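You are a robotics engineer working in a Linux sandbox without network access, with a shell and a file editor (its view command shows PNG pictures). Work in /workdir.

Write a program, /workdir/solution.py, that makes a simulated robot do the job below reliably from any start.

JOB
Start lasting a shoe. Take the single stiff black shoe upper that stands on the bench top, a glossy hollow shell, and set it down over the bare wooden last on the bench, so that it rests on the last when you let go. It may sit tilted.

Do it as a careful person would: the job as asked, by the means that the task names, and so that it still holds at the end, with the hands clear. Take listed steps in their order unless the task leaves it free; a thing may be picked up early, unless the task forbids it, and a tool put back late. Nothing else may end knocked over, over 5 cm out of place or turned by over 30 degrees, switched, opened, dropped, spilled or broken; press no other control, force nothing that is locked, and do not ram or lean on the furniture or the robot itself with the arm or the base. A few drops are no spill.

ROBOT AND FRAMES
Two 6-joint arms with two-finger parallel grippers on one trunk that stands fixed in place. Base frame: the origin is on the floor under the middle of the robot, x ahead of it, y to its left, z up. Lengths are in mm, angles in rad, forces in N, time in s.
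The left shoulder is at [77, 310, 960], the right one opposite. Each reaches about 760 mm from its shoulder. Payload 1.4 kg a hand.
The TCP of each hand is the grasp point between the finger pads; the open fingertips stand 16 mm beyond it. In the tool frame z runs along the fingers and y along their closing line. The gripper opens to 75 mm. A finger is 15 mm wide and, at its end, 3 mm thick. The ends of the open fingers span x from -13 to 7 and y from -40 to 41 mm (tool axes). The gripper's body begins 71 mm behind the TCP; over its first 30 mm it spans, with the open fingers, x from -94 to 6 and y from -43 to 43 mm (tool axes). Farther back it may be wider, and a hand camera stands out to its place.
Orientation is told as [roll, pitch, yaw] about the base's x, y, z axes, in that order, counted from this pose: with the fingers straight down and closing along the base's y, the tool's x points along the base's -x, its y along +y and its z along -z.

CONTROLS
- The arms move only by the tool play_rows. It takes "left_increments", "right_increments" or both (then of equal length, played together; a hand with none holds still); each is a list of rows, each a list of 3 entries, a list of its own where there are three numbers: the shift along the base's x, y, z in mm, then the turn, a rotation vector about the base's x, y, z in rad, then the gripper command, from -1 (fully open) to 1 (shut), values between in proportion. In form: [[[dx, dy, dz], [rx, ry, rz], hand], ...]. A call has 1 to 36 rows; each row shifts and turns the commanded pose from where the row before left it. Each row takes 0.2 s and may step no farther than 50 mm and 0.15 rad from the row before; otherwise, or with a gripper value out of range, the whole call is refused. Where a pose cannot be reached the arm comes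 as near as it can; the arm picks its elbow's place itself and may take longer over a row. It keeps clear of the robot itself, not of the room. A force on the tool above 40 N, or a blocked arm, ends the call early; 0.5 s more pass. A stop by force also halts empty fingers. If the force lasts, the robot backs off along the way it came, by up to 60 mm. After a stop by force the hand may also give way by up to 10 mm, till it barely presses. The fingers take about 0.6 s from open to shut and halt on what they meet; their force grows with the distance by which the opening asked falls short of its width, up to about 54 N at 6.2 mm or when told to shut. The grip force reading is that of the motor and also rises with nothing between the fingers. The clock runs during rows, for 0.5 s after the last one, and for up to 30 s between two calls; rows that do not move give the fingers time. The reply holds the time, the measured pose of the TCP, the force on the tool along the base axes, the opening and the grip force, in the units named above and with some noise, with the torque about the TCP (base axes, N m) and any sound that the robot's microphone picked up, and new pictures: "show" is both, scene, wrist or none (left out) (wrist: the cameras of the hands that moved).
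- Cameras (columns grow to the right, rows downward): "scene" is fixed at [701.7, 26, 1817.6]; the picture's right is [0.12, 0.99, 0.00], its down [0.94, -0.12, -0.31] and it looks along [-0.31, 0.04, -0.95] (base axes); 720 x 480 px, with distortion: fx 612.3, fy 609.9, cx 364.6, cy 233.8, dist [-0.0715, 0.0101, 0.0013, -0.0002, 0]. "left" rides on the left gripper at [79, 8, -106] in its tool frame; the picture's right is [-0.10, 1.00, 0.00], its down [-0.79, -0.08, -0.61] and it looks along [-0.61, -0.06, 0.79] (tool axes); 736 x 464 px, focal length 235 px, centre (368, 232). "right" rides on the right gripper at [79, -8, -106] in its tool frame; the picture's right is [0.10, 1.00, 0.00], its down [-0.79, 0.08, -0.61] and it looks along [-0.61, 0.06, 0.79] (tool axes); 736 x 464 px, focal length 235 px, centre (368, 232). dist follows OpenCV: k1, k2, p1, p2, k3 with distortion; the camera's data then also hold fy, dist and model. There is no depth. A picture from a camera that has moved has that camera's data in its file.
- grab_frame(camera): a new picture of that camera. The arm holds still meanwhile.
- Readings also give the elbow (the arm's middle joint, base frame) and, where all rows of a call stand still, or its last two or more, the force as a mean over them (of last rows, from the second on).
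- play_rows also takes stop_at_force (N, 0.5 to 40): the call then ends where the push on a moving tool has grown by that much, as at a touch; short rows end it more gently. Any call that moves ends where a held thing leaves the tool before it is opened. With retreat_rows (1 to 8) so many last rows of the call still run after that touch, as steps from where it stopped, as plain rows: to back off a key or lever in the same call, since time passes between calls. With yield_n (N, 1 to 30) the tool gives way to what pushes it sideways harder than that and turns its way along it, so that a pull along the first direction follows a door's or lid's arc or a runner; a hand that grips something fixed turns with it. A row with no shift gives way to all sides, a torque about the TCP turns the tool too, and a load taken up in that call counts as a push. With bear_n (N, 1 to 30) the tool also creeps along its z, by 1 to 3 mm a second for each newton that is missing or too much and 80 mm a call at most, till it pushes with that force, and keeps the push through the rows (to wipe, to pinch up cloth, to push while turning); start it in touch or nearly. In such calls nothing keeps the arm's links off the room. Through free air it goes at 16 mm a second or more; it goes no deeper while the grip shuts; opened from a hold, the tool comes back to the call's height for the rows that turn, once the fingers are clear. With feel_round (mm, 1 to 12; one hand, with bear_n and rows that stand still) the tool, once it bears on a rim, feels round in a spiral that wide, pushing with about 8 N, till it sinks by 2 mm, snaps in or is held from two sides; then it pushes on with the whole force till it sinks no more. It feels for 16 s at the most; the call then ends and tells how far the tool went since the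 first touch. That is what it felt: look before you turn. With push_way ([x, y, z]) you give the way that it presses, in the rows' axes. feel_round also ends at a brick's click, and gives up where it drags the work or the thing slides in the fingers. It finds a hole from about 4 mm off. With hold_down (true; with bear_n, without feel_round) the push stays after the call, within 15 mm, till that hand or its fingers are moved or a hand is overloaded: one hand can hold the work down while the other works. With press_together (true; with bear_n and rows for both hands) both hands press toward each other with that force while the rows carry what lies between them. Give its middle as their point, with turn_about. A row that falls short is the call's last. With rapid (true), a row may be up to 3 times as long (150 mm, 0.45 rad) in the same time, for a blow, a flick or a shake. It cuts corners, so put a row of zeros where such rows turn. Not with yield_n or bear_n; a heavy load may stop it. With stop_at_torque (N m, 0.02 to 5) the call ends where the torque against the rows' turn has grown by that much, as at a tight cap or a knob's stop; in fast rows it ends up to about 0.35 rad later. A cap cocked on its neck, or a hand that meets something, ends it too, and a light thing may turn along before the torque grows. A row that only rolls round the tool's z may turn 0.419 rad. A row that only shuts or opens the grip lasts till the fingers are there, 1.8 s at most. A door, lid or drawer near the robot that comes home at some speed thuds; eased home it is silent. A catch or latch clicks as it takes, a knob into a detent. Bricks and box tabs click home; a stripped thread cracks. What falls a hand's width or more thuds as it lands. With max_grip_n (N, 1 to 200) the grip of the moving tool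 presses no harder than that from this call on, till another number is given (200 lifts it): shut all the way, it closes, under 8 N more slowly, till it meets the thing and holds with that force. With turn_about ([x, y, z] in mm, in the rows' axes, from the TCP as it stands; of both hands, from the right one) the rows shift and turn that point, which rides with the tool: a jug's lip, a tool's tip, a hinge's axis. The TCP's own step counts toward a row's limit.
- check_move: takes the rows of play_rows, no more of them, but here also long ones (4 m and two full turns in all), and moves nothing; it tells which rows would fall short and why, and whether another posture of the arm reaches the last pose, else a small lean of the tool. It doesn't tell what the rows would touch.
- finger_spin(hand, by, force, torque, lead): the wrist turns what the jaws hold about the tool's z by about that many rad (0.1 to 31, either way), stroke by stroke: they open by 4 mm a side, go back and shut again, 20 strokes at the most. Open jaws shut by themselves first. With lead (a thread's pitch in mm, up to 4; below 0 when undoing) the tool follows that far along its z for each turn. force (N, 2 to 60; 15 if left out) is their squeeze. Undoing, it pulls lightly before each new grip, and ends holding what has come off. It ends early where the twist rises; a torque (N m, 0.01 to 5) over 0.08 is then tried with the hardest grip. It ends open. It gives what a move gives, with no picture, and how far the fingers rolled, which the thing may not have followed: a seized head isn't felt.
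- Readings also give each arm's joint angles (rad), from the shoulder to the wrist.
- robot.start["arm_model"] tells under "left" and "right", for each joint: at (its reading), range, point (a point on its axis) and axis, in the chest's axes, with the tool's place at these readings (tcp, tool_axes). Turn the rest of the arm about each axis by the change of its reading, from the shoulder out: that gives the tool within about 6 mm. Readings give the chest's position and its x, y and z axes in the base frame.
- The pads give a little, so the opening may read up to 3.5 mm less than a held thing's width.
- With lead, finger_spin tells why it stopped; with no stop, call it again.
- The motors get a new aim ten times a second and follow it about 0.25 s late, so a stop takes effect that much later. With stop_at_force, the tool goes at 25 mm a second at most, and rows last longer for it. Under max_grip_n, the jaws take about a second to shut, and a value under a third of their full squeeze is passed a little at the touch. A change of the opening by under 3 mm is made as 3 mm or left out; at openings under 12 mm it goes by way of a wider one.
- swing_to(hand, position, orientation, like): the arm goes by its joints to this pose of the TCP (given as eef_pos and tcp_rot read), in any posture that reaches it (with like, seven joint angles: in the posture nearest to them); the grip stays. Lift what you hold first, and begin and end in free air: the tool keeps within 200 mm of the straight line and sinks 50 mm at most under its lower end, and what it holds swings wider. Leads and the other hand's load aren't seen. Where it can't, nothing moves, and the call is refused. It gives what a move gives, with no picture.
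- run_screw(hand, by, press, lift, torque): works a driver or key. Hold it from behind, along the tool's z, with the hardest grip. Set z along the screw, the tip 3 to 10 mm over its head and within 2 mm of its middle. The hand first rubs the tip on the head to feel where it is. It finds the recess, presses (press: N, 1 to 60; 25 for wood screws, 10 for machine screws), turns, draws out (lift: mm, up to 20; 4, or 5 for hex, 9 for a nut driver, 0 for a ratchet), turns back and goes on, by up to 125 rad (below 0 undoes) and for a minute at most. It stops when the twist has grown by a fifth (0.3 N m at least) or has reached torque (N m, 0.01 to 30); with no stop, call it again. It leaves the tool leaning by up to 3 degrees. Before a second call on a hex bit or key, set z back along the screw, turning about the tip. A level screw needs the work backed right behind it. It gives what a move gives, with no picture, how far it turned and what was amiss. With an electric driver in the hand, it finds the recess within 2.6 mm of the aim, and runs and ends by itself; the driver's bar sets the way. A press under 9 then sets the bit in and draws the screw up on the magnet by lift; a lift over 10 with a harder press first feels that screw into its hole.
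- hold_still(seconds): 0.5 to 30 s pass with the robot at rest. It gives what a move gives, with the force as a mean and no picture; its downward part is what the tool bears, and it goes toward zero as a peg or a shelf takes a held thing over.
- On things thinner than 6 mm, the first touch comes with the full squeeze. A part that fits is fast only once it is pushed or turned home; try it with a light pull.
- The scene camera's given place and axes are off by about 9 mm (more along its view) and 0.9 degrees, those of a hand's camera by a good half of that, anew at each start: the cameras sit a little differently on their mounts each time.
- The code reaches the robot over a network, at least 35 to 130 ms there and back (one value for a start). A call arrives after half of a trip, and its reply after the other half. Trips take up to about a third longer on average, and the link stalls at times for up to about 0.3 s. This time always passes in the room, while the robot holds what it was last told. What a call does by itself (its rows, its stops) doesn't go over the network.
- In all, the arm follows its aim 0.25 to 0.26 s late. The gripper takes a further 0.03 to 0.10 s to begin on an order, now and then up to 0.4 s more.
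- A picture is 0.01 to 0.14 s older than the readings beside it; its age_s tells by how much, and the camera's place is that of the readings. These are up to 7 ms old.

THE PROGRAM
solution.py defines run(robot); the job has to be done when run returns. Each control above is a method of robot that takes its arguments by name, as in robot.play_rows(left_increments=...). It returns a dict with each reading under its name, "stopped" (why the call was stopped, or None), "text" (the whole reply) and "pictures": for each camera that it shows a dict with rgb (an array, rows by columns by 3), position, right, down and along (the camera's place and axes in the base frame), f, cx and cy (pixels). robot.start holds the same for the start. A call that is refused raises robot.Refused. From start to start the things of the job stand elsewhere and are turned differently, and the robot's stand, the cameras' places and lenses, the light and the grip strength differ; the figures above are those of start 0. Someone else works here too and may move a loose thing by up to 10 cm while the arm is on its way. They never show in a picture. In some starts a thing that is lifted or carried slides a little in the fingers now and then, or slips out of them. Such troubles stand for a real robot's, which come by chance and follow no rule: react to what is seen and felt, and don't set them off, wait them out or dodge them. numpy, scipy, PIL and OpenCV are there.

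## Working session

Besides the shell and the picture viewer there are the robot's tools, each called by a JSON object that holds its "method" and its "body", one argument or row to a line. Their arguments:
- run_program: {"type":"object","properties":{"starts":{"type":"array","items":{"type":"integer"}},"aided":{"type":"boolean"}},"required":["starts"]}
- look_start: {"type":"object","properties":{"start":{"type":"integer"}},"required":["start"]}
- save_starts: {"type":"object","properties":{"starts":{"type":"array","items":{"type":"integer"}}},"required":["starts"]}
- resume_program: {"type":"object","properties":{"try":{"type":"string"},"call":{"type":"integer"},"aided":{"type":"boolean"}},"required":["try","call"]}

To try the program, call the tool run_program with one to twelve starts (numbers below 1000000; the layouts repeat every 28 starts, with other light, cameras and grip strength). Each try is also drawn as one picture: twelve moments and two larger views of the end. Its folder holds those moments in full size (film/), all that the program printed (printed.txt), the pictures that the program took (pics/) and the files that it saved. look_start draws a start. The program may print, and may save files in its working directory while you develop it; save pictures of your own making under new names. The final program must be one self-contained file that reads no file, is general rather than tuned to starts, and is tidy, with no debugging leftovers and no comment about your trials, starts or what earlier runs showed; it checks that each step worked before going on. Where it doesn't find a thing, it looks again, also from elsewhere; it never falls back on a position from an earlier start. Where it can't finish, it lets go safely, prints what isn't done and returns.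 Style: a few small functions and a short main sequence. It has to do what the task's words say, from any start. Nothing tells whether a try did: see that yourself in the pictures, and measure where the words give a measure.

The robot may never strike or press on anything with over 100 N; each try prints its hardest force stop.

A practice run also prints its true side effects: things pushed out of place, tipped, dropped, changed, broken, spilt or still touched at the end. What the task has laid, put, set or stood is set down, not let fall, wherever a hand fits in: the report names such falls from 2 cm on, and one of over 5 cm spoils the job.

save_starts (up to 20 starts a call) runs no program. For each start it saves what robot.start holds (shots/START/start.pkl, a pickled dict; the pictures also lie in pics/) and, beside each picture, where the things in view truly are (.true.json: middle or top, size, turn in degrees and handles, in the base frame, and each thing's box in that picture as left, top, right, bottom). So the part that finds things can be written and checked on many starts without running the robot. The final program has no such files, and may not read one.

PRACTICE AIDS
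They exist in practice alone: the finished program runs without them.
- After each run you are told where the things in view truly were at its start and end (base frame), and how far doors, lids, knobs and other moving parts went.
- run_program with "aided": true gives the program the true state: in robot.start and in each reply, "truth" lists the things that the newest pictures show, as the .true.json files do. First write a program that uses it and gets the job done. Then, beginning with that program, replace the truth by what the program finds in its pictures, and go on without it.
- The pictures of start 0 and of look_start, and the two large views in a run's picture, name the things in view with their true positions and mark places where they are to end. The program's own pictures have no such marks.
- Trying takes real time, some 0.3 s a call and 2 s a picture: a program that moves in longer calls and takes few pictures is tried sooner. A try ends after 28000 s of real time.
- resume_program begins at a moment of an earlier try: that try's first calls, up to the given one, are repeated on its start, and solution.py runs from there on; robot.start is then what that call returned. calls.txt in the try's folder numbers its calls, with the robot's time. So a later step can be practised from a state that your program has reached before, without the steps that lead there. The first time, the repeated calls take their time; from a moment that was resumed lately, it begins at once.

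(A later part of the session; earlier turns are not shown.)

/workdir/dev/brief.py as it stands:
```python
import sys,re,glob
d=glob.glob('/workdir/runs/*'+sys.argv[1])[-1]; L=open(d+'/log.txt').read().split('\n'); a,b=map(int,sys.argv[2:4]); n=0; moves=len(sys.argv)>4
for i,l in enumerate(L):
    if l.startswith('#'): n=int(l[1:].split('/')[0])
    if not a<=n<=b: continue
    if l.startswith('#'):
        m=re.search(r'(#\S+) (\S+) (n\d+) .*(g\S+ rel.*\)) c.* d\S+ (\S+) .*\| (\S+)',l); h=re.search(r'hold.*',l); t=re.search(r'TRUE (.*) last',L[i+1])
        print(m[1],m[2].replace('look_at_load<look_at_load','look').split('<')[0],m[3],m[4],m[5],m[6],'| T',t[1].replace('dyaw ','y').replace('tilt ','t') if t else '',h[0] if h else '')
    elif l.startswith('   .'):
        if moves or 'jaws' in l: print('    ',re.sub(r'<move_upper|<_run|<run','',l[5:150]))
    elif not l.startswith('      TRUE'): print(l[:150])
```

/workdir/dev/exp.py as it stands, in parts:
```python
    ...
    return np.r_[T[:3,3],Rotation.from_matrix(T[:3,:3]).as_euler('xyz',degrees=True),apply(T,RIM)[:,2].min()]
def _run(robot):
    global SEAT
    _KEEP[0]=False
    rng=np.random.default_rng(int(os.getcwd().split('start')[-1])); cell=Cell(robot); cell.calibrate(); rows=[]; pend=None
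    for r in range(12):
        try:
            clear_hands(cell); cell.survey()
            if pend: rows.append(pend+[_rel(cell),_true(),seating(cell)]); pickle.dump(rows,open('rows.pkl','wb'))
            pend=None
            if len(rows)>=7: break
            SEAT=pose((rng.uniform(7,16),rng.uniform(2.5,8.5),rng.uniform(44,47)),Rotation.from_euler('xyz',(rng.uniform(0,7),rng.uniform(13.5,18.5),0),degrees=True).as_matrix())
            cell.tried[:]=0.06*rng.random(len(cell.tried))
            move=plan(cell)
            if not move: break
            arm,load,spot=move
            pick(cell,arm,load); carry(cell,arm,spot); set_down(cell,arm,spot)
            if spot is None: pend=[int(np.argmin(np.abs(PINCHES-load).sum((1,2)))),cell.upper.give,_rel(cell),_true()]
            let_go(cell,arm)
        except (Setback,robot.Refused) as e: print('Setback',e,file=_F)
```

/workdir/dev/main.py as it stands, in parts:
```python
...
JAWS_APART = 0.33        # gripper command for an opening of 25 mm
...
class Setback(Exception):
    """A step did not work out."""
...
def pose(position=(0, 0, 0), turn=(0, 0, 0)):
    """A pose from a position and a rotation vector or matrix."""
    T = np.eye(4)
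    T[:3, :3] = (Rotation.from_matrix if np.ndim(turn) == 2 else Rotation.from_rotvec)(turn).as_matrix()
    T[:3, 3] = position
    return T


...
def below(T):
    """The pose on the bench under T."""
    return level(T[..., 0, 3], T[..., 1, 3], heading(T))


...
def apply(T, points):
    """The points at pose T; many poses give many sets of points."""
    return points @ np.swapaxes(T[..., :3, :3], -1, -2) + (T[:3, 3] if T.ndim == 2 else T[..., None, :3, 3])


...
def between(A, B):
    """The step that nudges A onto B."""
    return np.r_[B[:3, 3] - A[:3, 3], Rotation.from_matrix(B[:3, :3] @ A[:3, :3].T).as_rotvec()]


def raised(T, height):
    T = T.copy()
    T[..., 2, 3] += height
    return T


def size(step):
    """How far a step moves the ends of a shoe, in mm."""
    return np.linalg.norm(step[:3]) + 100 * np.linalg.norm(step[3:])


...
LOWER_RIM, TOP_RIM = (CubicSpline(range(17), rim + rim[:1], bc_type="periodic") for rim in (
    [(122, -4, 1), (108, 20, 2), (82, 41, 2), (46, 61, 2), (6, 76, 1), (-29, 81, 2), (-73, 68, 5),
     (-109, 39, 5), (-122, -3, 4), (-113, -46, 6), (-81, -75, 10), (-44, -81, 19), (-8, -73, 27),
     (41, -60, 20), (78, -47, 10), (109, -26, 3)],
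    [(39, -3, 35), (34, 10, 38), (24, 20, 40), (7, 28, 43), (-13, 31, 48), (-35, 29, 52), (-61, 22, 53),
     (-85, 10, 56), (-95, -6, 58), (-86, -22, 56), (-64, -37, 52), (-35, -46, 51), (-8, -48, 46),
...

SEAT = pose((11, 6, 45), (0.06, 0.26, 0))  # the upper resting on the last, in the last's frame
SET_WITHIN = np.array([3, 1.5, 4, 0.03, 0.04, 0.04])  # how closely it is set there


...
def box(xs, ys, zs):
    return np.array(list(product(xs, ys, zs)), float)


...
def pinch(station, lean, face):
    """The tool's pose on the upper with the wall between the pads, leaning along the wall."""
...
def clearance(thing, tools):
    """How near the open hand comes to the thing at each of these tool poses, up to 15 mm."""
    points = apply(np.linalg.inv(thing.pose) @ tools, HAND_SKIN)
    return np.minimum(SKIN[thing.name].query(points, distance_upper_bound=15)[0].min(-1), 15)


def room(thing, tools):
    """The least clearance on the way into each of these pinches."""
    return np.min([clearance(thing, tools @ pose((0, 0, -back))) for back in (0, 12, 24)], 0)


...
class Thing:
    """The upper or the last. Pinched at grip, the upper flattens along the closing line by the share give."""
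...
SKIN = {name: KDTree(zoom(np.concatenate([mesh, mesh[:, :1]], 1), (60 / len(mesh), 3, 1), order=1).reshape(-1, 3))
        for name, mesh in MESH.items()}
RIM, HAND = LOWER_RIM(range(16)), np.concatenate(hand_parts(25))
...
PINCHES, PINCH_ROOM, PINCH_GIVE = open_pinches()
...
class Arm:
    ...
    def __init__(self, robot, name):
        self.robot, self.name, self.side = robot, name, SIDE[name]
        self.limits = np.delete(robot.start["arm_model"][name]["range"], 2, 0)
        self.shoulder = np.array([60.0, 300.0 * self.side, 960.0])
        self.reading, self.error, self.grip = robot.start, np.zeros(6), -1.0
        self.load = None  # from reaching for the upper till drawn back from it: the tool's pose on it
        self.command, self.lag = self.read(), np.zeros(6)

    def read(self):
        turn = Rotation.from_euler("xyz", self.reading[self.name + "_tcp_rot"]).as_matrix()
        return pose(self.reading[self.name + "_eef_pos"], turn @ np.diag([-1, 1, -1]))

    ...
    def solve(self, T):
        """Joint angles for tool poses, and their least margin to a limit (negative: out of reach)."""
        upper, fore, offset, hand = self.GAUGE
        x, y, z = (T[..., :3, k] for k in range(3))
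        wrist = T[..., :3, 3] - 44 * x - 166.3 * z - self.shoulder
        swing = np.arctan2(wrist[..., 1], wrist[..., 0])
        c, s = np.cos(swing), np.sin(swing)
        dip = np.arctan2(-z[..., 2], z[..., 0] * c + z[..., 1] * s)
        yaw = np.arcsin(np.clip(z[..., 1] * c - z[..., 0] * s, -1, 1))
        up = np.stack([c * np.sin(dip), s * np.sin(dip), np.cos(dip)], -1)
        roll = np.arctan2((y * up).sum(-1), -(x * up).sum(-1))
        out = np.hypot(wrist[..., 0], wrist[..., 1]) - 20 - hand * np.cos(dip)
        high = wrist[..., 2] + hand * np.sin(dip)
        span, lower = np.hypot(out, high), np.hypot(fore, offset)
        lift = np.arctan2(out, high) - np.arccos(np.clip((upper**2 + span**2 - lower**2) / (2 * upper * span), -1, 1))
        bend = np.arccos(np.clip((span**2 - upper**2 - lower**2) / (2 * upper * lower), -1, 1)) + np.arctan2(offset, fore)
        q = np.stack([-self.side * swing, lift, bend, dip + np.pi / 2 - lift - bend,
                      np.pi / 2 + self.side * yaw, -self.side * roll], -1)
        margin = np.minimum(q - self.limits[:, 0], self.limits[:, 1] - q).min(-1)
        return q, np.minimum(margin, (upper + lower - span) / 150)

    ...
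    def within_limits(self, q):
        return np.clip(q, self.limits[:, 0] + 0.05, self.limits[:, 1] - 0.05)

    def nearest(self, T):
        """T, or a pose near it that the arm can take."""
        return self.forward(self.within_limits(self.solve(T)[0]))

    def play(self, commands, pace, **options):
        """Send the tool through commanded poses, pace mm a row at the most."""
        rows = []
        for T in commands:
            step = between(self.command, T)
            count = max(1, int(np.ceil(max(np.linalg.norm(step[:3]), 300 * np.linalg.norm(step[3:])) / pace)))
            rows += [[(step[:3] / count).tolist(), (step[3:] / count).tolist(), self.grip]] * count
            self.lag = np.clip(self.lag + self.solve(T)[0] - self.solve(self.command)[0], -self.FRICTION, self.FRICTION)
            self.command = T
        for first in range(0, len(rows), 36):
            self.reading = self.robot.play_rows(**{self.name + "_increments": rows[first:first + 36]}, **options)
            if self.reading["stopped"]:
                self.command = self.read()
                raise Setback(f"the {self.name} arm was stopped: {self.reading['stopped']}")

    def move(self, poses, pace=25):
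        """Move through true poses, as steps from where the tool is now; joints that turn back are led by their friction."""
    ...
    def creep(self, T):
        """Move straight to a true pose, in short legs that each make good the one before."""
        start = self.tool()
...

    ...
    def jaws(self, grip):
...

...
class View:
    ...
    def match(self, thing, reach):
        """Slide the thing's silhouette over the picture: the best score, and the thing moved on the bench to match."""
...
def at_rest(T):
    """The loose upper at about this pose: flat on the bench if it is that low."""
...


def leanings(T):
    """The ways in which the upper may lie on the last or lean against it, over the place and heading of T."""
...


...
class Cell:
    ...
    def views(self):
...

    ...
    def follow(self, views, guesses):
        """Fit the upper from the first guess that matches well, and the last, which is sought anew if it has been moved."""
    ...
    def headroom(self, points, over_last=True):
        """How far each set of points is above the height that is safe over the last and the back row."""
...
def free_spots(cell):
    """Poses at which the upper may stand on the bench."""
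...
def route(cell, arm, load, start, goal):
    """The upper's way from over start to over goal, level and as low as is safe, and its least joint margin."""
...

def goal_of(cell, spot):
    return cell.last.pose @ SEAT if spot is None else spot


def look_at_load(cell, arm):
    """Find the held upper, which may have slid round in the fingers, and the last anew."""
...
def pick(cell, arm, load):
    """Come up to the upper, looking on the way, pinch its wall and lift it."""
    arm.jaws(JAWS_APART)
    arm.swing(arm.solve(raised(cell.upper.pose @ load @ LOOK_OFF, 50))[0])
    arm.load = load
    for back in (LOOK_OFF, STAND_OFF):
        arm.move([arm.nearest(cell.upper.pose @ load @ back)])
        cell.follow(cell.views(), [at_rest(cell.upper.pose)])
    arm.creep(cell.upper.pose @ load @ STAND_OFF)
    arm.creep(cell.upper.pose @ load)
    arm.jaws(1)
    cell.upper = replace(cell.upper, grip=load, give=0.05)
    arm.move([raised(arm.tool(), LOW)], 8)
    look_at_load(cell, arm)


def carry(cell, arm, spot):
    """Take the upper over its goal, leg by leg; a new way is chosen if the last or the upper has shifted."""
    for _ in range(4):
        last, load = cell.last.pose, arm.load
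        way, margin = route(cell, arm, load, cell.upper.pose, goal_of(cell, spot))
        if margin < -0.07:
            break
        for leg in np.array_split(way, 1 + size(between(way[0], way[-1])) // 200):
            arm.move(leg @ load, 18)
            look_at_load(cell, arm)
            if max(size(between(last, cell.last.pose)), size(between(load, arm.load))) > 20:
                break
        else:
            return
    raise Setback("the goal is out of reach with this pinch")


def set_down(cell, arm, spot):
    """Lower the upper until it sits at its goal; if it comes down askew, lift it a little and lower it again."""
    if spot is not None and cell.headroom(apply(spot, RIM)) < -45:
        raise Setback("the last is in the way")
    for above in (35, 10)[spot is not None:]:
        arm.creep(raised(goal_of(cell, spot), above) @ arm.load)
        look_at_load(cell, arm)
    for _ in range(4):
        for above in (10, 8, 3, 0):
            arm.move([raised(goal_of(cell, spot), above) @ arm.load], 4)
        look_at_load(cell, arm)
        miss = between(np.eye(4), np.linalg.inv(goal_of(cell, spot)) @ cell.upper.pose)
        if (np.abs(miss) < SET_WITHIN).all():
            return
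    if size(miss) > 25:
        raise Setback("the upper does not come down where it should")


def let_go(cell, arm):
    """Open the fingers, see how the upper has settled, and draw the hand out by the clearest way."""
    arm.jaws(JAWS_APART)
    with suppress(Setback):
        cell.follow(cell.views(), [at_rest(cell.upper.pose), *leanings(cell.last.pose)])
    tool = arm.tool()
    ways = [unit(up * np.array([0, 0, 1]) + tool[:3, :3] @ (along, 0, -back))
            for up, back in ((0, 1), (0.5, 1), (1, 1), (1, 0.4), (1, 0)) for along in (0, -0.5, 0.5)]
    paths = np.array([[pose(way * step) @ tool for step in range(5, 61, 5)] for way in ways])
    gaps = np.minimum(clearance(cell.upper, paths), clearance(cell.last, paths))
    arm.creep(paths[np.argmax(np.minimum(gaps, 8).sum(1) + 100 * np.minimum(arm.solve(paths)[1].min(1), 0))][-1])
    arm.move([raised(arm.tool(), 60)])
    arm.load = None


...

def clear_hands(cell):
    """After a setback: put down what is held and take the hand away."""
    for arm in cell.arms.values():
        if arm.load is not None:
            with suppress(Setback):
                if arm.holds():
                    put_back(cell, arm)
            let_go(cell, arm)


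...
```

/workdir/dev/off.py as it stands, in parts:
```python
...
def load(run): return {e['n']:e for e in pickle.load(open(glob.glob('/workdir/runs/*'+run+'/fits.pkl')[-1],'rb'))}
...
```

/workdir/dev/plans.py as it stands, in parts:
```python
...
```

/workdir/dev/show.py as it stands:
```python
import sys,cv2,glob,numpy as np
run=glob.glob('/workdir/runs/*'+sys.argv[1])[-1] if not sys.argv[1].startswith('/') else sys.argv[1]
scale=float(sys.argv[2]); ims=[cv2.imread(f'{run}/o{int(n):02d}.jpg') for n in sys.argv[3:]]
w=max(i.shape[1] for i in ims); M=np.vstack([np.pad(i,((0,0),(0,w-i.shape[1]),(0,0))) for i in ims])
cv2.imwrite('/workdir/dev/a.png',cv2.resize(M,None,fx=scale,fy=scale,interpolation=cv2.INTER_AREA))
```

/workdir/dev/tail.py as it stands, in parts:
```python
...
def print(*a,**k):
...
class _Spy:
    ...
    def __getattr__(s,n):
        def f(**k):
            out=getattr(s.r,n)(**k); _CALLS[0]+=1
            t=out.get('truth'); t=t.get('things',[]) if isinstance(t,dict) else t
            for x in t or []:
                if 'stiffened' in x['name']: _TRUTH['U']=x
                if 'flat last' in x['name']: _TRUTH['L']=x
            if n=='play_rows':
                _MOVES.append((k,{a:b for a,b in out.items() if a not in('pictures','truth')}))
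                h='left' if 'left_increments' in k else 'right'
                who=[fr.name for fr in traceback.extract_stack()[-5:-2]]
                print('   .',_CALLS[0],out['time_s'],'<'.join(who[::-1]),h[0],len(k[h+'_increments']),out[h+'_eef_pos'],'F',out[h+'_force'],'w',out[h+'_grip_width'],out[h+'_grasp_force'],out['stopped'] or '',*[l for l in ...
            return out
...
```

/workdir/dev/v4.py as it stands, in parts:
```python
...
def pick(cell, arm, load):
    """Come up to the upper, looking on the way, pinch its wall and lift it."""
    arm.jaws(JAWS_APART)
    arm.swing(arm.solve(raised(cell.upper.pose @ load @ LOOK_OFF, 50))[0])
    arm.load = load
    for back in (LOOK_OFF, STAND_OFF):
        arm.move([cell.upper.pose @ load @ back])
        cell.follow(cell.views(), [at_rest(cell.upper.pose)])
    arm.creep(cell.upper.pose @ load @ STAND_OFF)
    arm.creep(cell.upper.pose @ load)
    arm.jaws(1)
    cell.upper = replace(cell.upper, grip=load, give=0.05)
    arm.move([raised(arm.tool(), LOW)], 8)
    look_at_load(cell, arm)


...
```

View /workdir/dev/a.png

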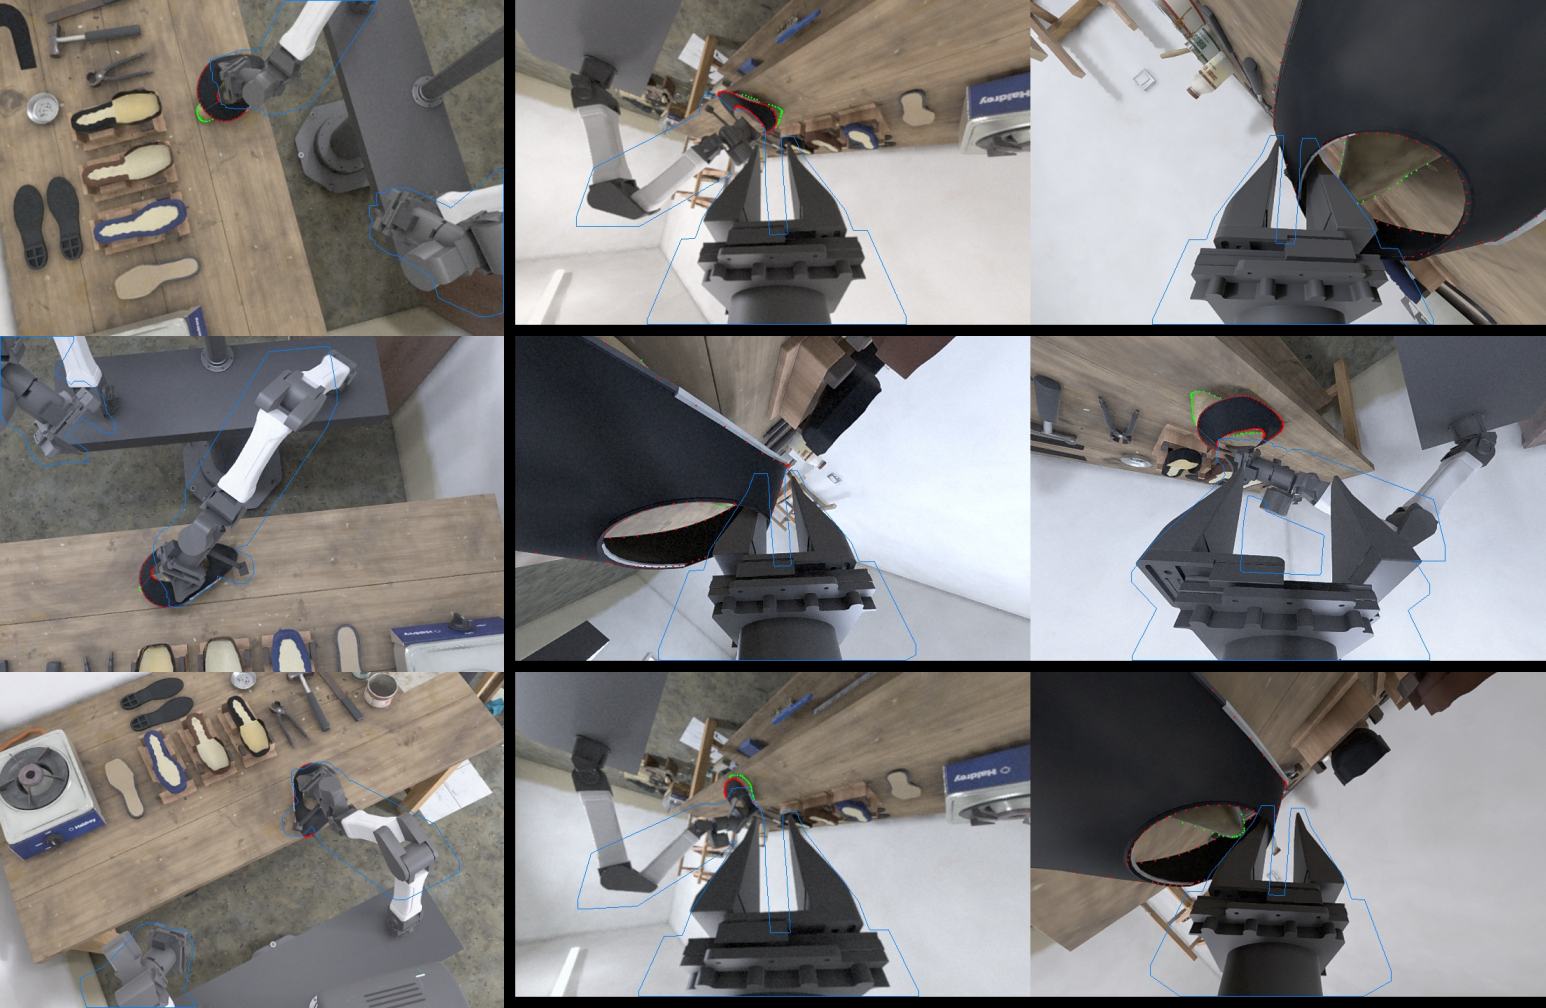

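```bash
cd /workdir/dev && cat > wd.py <<'E'
from off import *
L=Thing('last',np.eye(4))
def ep(p,e): return pose(p,Rotation.from_euler('xyz',e,degrees=True).as_matrix())
S=ep((13,6,46),(4.5,15.5,0))
def out(U,tool,back,keep):
    tip=apply(tool,np.array([0,0,16.])); st=np.arange(0,16,.1); s=st[np.argmin(np.linalg.norm(apply(U.pose,TOP_RIM(st))-tip,axis=1))]
    P=U.pose@pinch(s,0,1); lean=-np.arcsin(np.clip(0,-1,1))
    o=apply(P,np.array([-keep*(back+16)*(tool[:3,2]@P[:3,0]),0,-back]))
    return o-tip
for keep in (0,.6,1):
  for name,T in (('same',S),('C+',ep((20,-1,43),(28,16,1))),('C++',ep((19,-9,39),(35,14,4))),('C-',ep((16,9,45),(-19,15,0))),('C--',ep((6,18,39),(-24,13,5)))):
    U=Thing('upper',T); r=[]
    for k,P in enumerate(PINCHES):
        tool=S@P
        if PINCH_GIVE[k]>0.15 or room(L,tool)<5: continue
        d=out(U,tool,20,keep); path=np.array([pose(d*t)@tool for t in np.linspace(0,1,15)]); up=np.array([raised(path[-1],h) for h in range(0,61,3)])
        r.append((clearance(U,path[0]),clearance(U,path[7:]).min(),clearance(U,up).min(),clearance(L,path).min()))
    r=np.array(r); print(keep,name,len(r),'start/late/up/last  min',r.min(0).round(),'p25',np.percentile(r,25,axis=0).round(),'med',np.median(r,0).round())
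E
python3 wd.py
```

```text
0 same 33 start/late/up/last  min [ 8. 12. 15. 15.] p25 [ 9. 12. 15. 15.] med [10. 12. 15. 15.]
0 C+ 33 start/late/up/last  min [ 0.  0.  2. 15.] p25 [ 0.  2.  9. 15.] med [ 0.  6. 12. 15.]
0 C++ 33 start/late/up/last  min [ 0.  0.  1. 15.] p25 [ 0.  0.  2. 15.] med [ 0.  1. 11. 15.]
0 C- 33 start/late/up/last  min [ 0.  0.  0. 15.] p25 [ 0.  0.  1. 15.] med [ 0.  2.  8. 15.]
0 C-- 33 start/late/up/last  min [ 0.  0.  0. 15.] p25 [ 0.  0.  0. 15.] med [ 0.  0.  1. 15.]
0.6 same 33 start/late/up/last  min [ 8. 10. 12. 15.] p25 [ 9. 12. 15. 15.] med [10. 12. 15. 15.]
0.6 C+ 33 start/late/up/last  min [ 0.  0.  1. 15.] p25 [ 0.  1.  6. 15.] med [ 0.  6. 13. 15.]
0.6 C++ 33 start/late/up/last  min [ 0.  0.  1. 15.] p25 [ 0.  0.  3. 15.] med [ 0.  1. 12. 15.]
0.6 C- 33 start/late/up/last  min [ 0.  0.  0. 15.] p25 [ 0.  0.  1. 15.] med [ 0.  1.  8. 15.]
0.6 C-- 33 start/late/up/last  min [ 0.  0.  0. 15.] p25 [ 0.  0.  0. 15.] med [ 0.  0.  1. 15.]
1 same 33 start/late/up/last  min [ 8.  8.  8. 15.] p25 [ 9. 11. 15. 15.] med [10. 12. 15. 15.]
1 C+ 33 start/late/up/last  min [ 0.  0.  1. 15.] p25 [ 0.  1.  6. 15.] med [ 0.  5. 14. 15.]
1 C++ 33 start/late/up/last  min [ 0.  0.  1. 15.] p25 [ 0.  0.  3. 15.] med [ 0.  0. 13. 15.]
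1 C- 33 start/late/up/last  min [ 0.  0.  0. 15.] p25 [ 0.  0.  2. 15.] med [ 0.  2.  9. 15.]
1 C-- 33 start/late/up/last  min [ 0.  0.  0. 15.] p25 [ 0.  0.  0. 15.] med [ 0.  0.  2. 15.]
```

```bash
cd /workdir/dev && python3 brief.py 024_start86 19 30 m | cut -c1-190; python3 show.py 024_start86 0.62 20 21 22
```

```text
#19/126 look n3 g0.04 rel(240 -127 25|-3 0 19) 0.96 0.53 | T c[244, -122, 54] y19 t2 hold(-5 -2 -3|-1 4 -5)
     127 158.5 move<carry l 15 [583.4, -89.3, 927.9] F [-4.6, 5.2, -0.4] w 1.9 16.8 
#20/130 look n1 g0.03 rel(114 -97 98|-0 -0 15) 0.91 0.90 | T c[117, -98, 126] y16 t2 hold(-5 -2 -1|-1 4 -5)
     131 162.1 move<carry l 13 [516.3, -234.6, 932.4] F [-2.6, 3.3, 0.8] w 1.5 15.5 
#21/134 look n1 g0.03 rel(-6 -6 125|1 7 -4) 0.88 0.98 | T c[1, -8, 153] y-4 t8 hold(-8 -2 -4|-1 10 -5)
     135 163.5 move<carry l 28 [516.1, -234.0, 924.2] F [-3.4, 4.9, -0.4] w 1.5 15.7  left hand out of reach, approached as far as the arm can: r
#22/138 look n8 g0.04 rel(5 6 112|-9 -4 12) 0.56 0.22 | T c[6, -6, 122] y-4 t5 hold(-6 3 7|6 -9 -9)
Setback the upper was not found
     139 174.4 move<creep<put_back l 7 [515.8, -234.3, 904.1] F [-5.9, 6.7, 0.2] w 1.5 14.5 
     140 176.0 move<creep<put_back l 5 [515.5, -235.6, 891.3] F [4.5, -4.3, -0.1] w 1.5 14.8 
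     141 177.6 move<creep<put_back l 5 [516.3, -234.1, 884.8] F [6.8, -8.2, -0.8] w 1.5 14.5 
     142 179.0 move<creep<put_back l 4 [516.2, -235.8, 880.8] F [1.2, -2.4, -1.2] w 1.5 15.2 
     143 180.8 move<creep<put_back l 5 [519.6, -243.8, 891.2] F [-2.5, 3.5, 2.4] w 1.5 14.3 
     144 183.9 move<creep<put_back l 13 [509.6, -231.9, 829.1] F [-1.1, 2.1, -0.2] w 1.5 14.7 
     145 185.7 move<creep<put_back l 8 [517.1, -247.9, 868.9] F [2.3, -4.2, -1.5] w 1.5 14.2  left hand out of reach, approached as far as the arm can
     146 187.1 jaws<let_go<clear_hands l 3 [515.8, -245.5, 863.1] F [2.2, -2.6, -1.3] w 25.5 0.0 
#23/149 let_go n7 g0.00 rel(-4 -2 27|-3 -8 -7) 0.69 0.81 | T c[-11, 2, 43] y-6 t8 
     150 190.4 move<creep<let_go l 8 [523.4, -256.3, 939.3] F [-0.7, 2.9, 2.2] w 25.1 0.1 
     151 196.4 move<creep<let_go l 27 [489.8, -223.3, 868.6] F [-3.0, 5.2, 2.4] w 25.5 0.0 
     152 199.4 move<creep<let_go l 12 [487.3, -227.3, 872.9] F [-6.1, 8.0, -0.4] w 25.5 0.1 
     153 201.9 move<creep<let_go l 9 [483.9, -228.2, 877.2] F [-4.8, 8.0, -1.9] w 25.5 0.1 
     154 204.2 move<creep<let_go l 9 [474.0, -229.1, 906.8] F [0.0, 1.4, -2.1] w 25.5 0.1 
     155 205.6 move<let_go<clear_hands l 4 [474.1, -229.7, 952.6] F [-0.7, 0.9, -3.7] w 25.5 0.0 
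     156 210.6 swing<survey l 22 [251.7, 249.7, 1112.4] F [1.7, -1.3, 0.4] w 25.5 0.1 
     157 211.4 swing<survey r 1 [243.0, -250.5, 1109.1] F [0.3, -0.7, 0.1] w 74.9 0.0 
#24/160 survey n2 g0.00 rel(-7 3 17|4 -7 -7) 0.95 0.94 | T c[-11, 2, 42] y-5 t7 
PLAN None
```

View /workdir/dev/a.png

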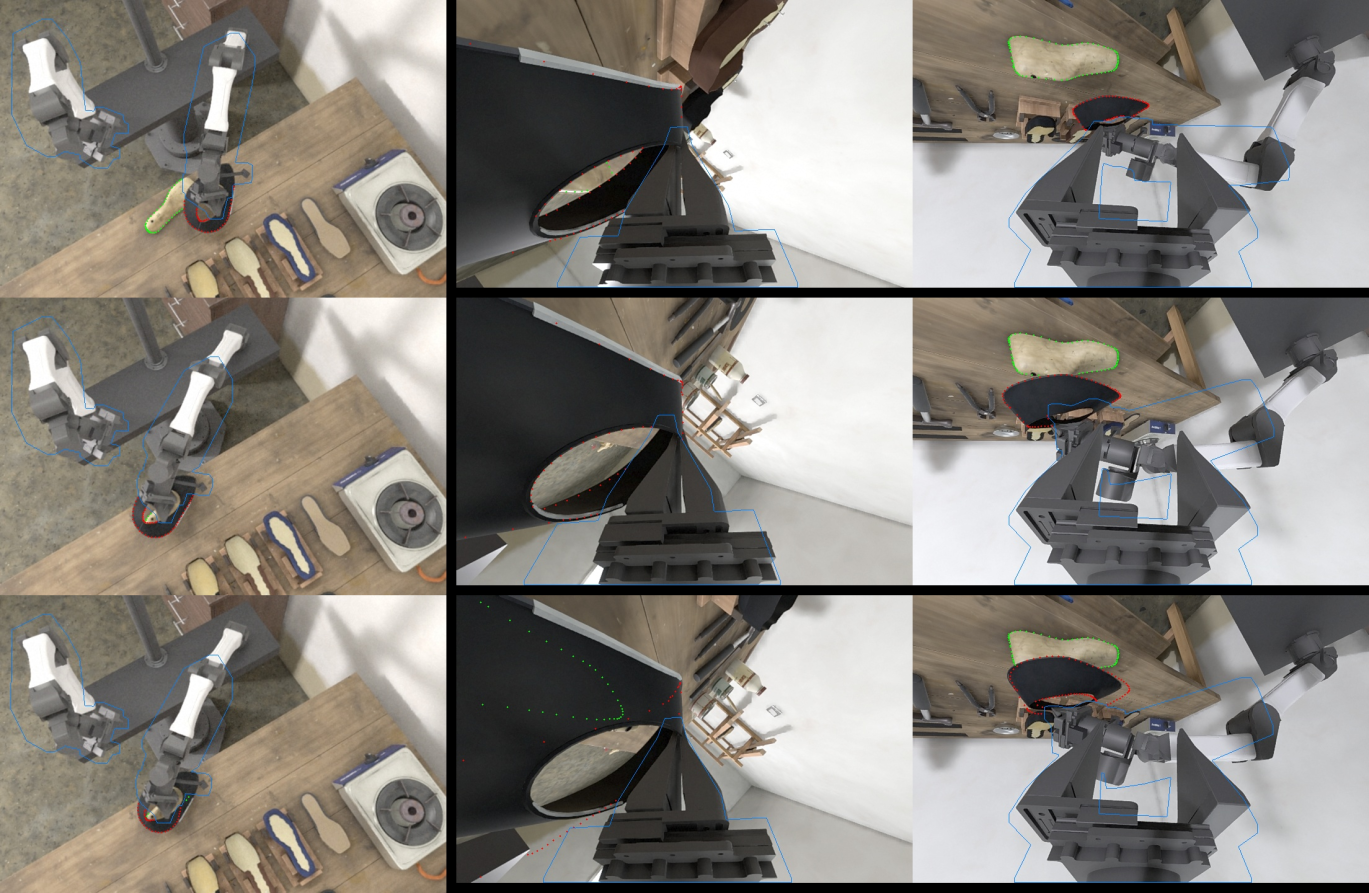

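```bash
cd /workdir/dev && python3 - <<'E'
import pickle,glob,numpy as np,collections,re
from off import *
start,moves=pickle.load(open('/workdir/runs/024_start86/moves.pkl','rb'))
on=0
for k,o in moves:
    if 'out of reach' in o['text']:
        on=1; print(o['text'].split('\n')[0:3],o['stopped'],[x for x in o if x not in start])
    if on and o['time_s']<206: 
        r=k['left_increments']; print(o['time_s'],len(r),np.sum([x[0] for x in r],0).round(),np.sum([x[1] for x in r],0).round(2),o['left_eef_pos'],o['left_joint angles'])
print(start['arm_model']['left']['range'])
c=collections.Counter()
for p in glob.glob('/workdir/runs/02*/moves.pkl'):
    for k,o in pickle.load(open(p,'rb'))[1]:
        for l in o['text'].split('\n'):
            if not re.match(r'(time_s|left_|right_|chest)',l): c[re.sub(r'[-\d.]+','#',l)[:200]]+=1
for l,n in c.most_common(20): print(n,l)
E
```

```text
['time_s: 163.5', 'left_eef_pos: [516.1, -234.0, 924.2]', 'left_tcp_rot: [0.834, -0.548, -2.043]'] None ['left hand out of reach, approached as far as the arm can', "left joints allow a turn about the tool's z of"]
163.5 28 [-11.  12. -15.] [ 0.11 -0.    0.08] [516.1, -234.0, 924.2] [0.911, 1.293, 0.0, 0.305, 0.581, 1.569, -0.883]
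174.4 7 [ -0.   0. -27.] [ 0.01  0.01 -0.01] [515.8, -234.3, 904.1] [0.911, 1.244, 0.0, 0.48, 0.464, 1.559, -0.89]
176.0 5 [ 0. -1. -3.] [-0.01 -0.01  0.01] [515.5, -235.6, 891.3] [0.913, 1.264, 0.0, 0.487, 0.445, 1.562, -0.888]
177.6 5 [ 1. -0. -1.] [ 0.02 -0.01  0.  ] [516.3, -234.1, 884.8] [0.915, 1.307, 0.0, 0.415, 0.49, 1.58, -0.894]
179.0 4 [ 0. -3. -6.] [ 0.01 -0.   -0.01] [516.2, -235.8, 880.8] [0.916, 1.333, 0.0, 0.379, 0.506, 1.578, -0.906]
180.8 5 [  0.  -2. -14.] [0.02 0.   0.01] [519.6, -243.8, 891.2] [0.922, 1.375, 0.0, 0.284, 0.51, 1.587, -0.906]
183.9 13 [ -3.   6. -30.] [0.02 0.04 0.  ] [509.6, -231.9, 829.1] [0.92, 1.431, 0.0, 0.335, 0.525, 1.576, -0.892]
['time_s: 185.7', 'left_eef_pos: [517.1, -247.9, 868.9]', 'left_tcp_rot: [0.843, -0.533, -2.07]'] None ['left hand out of reach, approached as far as the arm can', "left joints allow a turn about the tool's z of"]
185.7 8 [  6. -12.  31.] [-0.   -0.06 -0.01] [517.1, -247.9, 868.9] [0.923, 1.414, 0.0, 0.29, 0.478, 1.571, -0.902]
187.1 3 [0. 0. 0.] [0. 0. 0.] [515.8, -245.5, 863.1] [0.925, 1.412, 0.0, 0.304, 0.483, 1.58, -0.902]
190.4 8 [-8.  4.  4.] [-0.07  0.    0.  ] [523.4, -256.3, 939.3] [0.922, 1.129, 0.0, 0.754, 0.068, 1.566, -0.89]
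196.4 27 [-24.  19. -24.] [ 0.02  0.1  -0.  ] [489.8, -223.3, 868.6] [0.92, 1.052, 0.0, 1.004, 0.113, 1.522, -0.827]
199.4 12 [  3. -11.  21.] [-0.01 -0.07 -0.01] [487.3, -227.3, 872.9] [0.935, 1.061, 0.0, 0.97, 0.145, 1.559, -0.848]
201.9 9 [-3. -3. 23.] [-0.   -0.03 -0.01] [483.9, -228.2, 877.2] [0.944, 1.052, 0.0, 0.97, 0.161, 1.569, -0.866]
204.2 9 [-7.  1. 32.] [-0.01 -0.02  0.  ] [474.0, -229.1, 906.8] [0.958, 0.981, 0.0, 0.997, 0.19, 1.578, -0.869]
205.6 4 [-1.  1. 45.] [-0.01  0.01 -0.01] [474.1, -229.7, 952.6] [0.958, 0.953, 0.0, 0.871, 0.335, 1.571, -0.869]
[[-2.58309, 3.01942], [-1.53589, 2.05949], [0.0, 0.0], [0.03491, 3.05433], [-1.53589, 1.53589], [0.03491, 3.10669], [-2.05949, 2.05949]]
1969 right joints allow a turn about the tool's z of: [#, #]
1629 left joints allow a turn about the tool's z of: [#, #]
5 right hand out of reach, approached as far as the arm can: row # (row #: the arm is stretched; short by # mm and # rad)
4 heard: thud
2 left hand out of reach, approached as far as the arm can: row # (row #: the arm is stretched; short by # mm and # rad)
2 right hand out of reach, approached as far as the arm can: row # (row #: joint # at its end (# is at the shoulder); short by # mm and # rad)
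1 left hand out of reach, approached as far as the arm can: row # (row #: joint # at its end (# is at the shoulder); short by # mm and # rad)
1 left hand out of reach, approached as far as the arm can: row # (row #: the arm can't take that pose from this posture; short by # mm and # rad)
```

```bash
cd /workdir/dev && python3 - <<'E'
s=open('main.py').read()
def rep(a,b):
    global s
    assert s.count(a)==1,(s.count(a),a)
    s=s.replace(a,b)
rep('''SEAT = pose((11, 6, 45), (0.06, 0.26, 0))  # the upper resting on the last, in the last's frame
SET_WITHIN = np.array([3, 1.5, 4, 0.03, 0.04, 0.04])  # how closely it is set there
''','''SEAT = pose((13.5, 6, 45.5), (0.082, 0.27, 0))  # the upper resting on the last, in the last's frame
SET_WITHIN = np.array([2.2, 1.2, 2.2, 0.025, 0.03, 0.035])  # how closely it is set there
''')
rep('''        span, lower = np.hypot(out, high), np.hypot(fore, offset)
''','''        lower = np.hypot(fore, offset)
        spare = upper + lower - 8 - np.hypot(out, high)  # the elbow is never quite straightened
        span = upper + lower - 8 - np.maximum(spare, 0)
''')
rep("return q, np.minimum(margin, (upper + lower - span) / 150)","return q, np.minimum(margin - 0.02, spare / 150)")
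rep("self.limits[:, 0] + 0.05, self.limits[:, 1] - 0.05)","self.limits[:, 0] + 0.02, self.limits[:, 1] - 0.02)")
rep('''        for T in commands:
            step = between(self.command, T)
''','''        for T in map(self.nearest, commands):
            step = between(self.command, T)
''')
rep('''            if self.reading["stopped"]:
                self.command = self.read()
                raise Setback(f"the {self.name} arm was stopped: {self.reading['stopped']}")
''','''            if self.reading["stopped"] or "out of reach" in self.reading["text"]:
                self.command = self.read()
                raise Setback(f"the {self.name} arm was stopped: {self.reading['stopped'] or 'out of reach'}")
''')
rep("arm.move([arm.nearest(cell.upper.pose @ load @ back)])","arm.move([cell.upper.pose @ load @ back])")
rep('''def goal_of(cell, spot):
    return cell.last.pose @ SEAT if spot is None else spot
''','''def goal_of(cell, spot):
    """The spot, or the seat on the last. Let go, the upper rolls away from the hand, so it is seated leaning toward it."""
    side = np.sign(cell.upper.grip[1, 3])
    return cell.last.pose @ SEAT @ pose((0, 1.2 * side, 0), (-0.018 * side, 0, 0)) if spot is None else spot
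''')
rep('''        way, margin = route(cell, arm, load, cell.upper.pose, goal_of(cell, spot))
        if margin < -0.07:
            break
''','''        way, margin = route(cell, arm, load, cell.upper.pose, goal_of(cell, spot))
        if margin < -0.07 or arm.solve(goal_of(cell, spot) @ load)[1] < 0:
            break
''')
rep('''    for _ in range(4):
        for above in (10, 8, 3, 0):''','''    for leeway in (1, 1.1, 1.3, 1.6, 2):
        for above in (10, 8, 3, 0):''')
rep("if (np.abs(miss) < SET_WITHIN).all():","if (np.abs(miss) < leeway * SET_WITHIN).all():")
a=s.index("def let_go"); b=s.index("def clear_hands")
s=s[:a]+'''def caught(cell, arm):
    """Look how the upper has settled: may its wall still be between the open fingers?"""
    try:
        cell.follow(cell.views(), [at_rest(cell.upper.pose), *leanings(cell.last.pose)])
    except Setback:
        return True
    midway = apply(np.linalg.inv(cell.upper.pose) @ arm.tool(), box((0,), (0,), (-8, 0, 8, 16)))
    return SKIN["upper"].query(midway)[0].min() < 14


def let_go(cell, arm):
    """Open the fingers, slide them off the wall the way it lies, and lift the hand once it is free."""
    arm.jaws(JAWS_APART)
    for beyond in (25, 30, 36, 42):
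        if not caught(cell, arm):
            break
        tips, stations = apply(arm.tool(), np.array([0, 0, 16])), np.arange(160) / 10
        station = stations[np.argmin(np.linalg.norm(apply(cell.upper.pose, TOP_RIM(stations)) - tips, axis=1))]
        arm.creep(pose(apply(cell.upper.pose @ pinch(station, 0, 1), np.array([0, 0, -beyond])) - tips) @ arm.tool())
    arm.move([raised(arm.tool(), 70)])
    arm.load = None


def put_back(cell, arm):
    """Stand the held upper on a near spot that is free and within reach, or else right below."""
    here = arm.tool() @ np.linalg.inv(arm.load)
    spots = sorted((spot for spot in free_spots(cell) if arm.solve(spot @ arm.load)[1] > 0.04),
                   key=lambda spot: size(between(here, spot)))[:40]
    routes = [(*route(cell, arm, arm.load, here, spot), spot) for spot in spots]
    if routes:
        way, _, spot = max(routes, key=lambda option: round(min(option[1], 0), 2))
        arm.move(way @ arm.load, 18)
    else:
        spot = cell.last.pose @ SEAT if cell.headroom(apply(below(here), RIM / 2)) < -90 else below(here)
    cell.upper = at_rest(spot)
    arm.creep(spot @ arm.load)


'''+s[b:]
open('main.py','w').write(s)
e=open('exp.py').read()
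e=e.replace("""            SEAT=pose((rng.uniform(7,16),rng.uniform(2.5,8.5),rng.uniform(44,47)),Rotation.from_euler('xyz',(rng.uniform(0,7),rng.uniform(13.5,18.5),0),degrees=True).as_matrix())
""","            SEAT=_SEAT\n")
e=e.replace("            arm,load,spot=move\n","""            arm,load,spot=move
            if len(rows)%2: k=np.sign(load[1,3])*(1 if rng.random()<.3 else -1); SEAT=_SEAT@pose((0,6*k,0),(-.06*k,0,0))
""").replace("def _run(robot):","_SEAT=SEAT\ndef _run(robot):")
open('exp.py','w').write(e)
E
python3 plans.py; cat main.py tail.py exp.py > ../solution.py
```

```text
73 21Traceback (most recent call last):
  File "/workdir/dev/plans.py", line 9, in <module>
    arm,load,spot=m; i=int(np.argmin(np.abs(PINCHES-load).sum((1,2)))); g=goal_of(cell,spot); a=list(cell.arms).index(arm.name)*len(PINCHES)+i
                                                                          ~~~~~~~^^^^^^^^^^^
  File "/workdir/dev/main.py", line 750, in goal_of
    side = np.sign(cell.upper.grip[1, 3])
                   ~~~~~~~~~~~~~~~^^^^^^
TypeError: 'NoneType' object is not subscriptable
```

```bash
cd /workdir/dev && sed -i 's/g=goal_of(cell,spot)/g=cell.last.pose@SEAT if spot is None else spot/' plans.py && python3 plans.py
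```

```text
73 21
0 DD l14 m0.21/0.16/0.16 LAST
1 DD l19 m0.25/0.25/0.25 (545 120 105) > l48*** m0.27/0.38/0.27 (545 120 -135) > r13 m0.24/0.24/0.26 LAST
2 DD l20 m0.19/0.25/0.19 (570 0 90) > r20 m0.19/0.24/0.19 LAST
3 DD l13 m0.26/0.42/0.26 LAST
4 -D r0 m0.20/0.50/0.14 LAST
5 DD l16 m0.29/0.29/0.29 LAST
6 sD l63* m0.24/0.20/0.20 (515 40 15) > r6 m0.23/0.25/0.23 LAST
7 DD l16 m0.29/0.31/0.29 (550 0 135) > r16 m0.29/0.37/0.29 LAST
8 DD l12 m0.29/0.48/0.29 (490 80 -135) > r12 m0.29/0.46/0.29 LAST
9 -D r53*** m0.20/0.17/0.17 (575 -40 150) > r20 m0.19/0.20/0.19 LAST
10 DD l13 m0.26/0.31/0.26 LAST
11 DD r26*** m0.24/0.29/0.24 (520 80 -30) > r4 m0.28/0.33/0.28 LAST
12 DD l66** m0.26/0.33/0.26 (495 160 135) > l14 m0.21/0.29/0.21 LAST
13 DD l6 m0.23/0.25/0.23 (530 40 -45) > r1 m0.30/0.33/0.30 LAST
14 -D l22* m0.23/0.23/0.23 (605 120 -90) > l3 m0.26/0.40/0.26 (545 120 -165) > r14 m0.20/0.20/0.21 LAST
15 sD l11 m0.31/0.50/0.31 (455 80 -135) > r11 m0.31/0.34/0.31 LAST
16 DD l63* m0.27/0.37/0.27 (500 80 15) > r1 m0.30/0.34/0.30 (500 80 -30) > r4 m0.28/0.35/0.28 LAST
17 DD r1 m0.30/0.33/0.30 LAST
18 DD l71** m0.18/0.31/0.18 (500 40 45) > r0 m0.20/0.28/0.20 LAST
19 sD l4 m0.28/0.39/0.28 (490 160 -90) > r12 m0.28/0.26/0.29 LAST
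```

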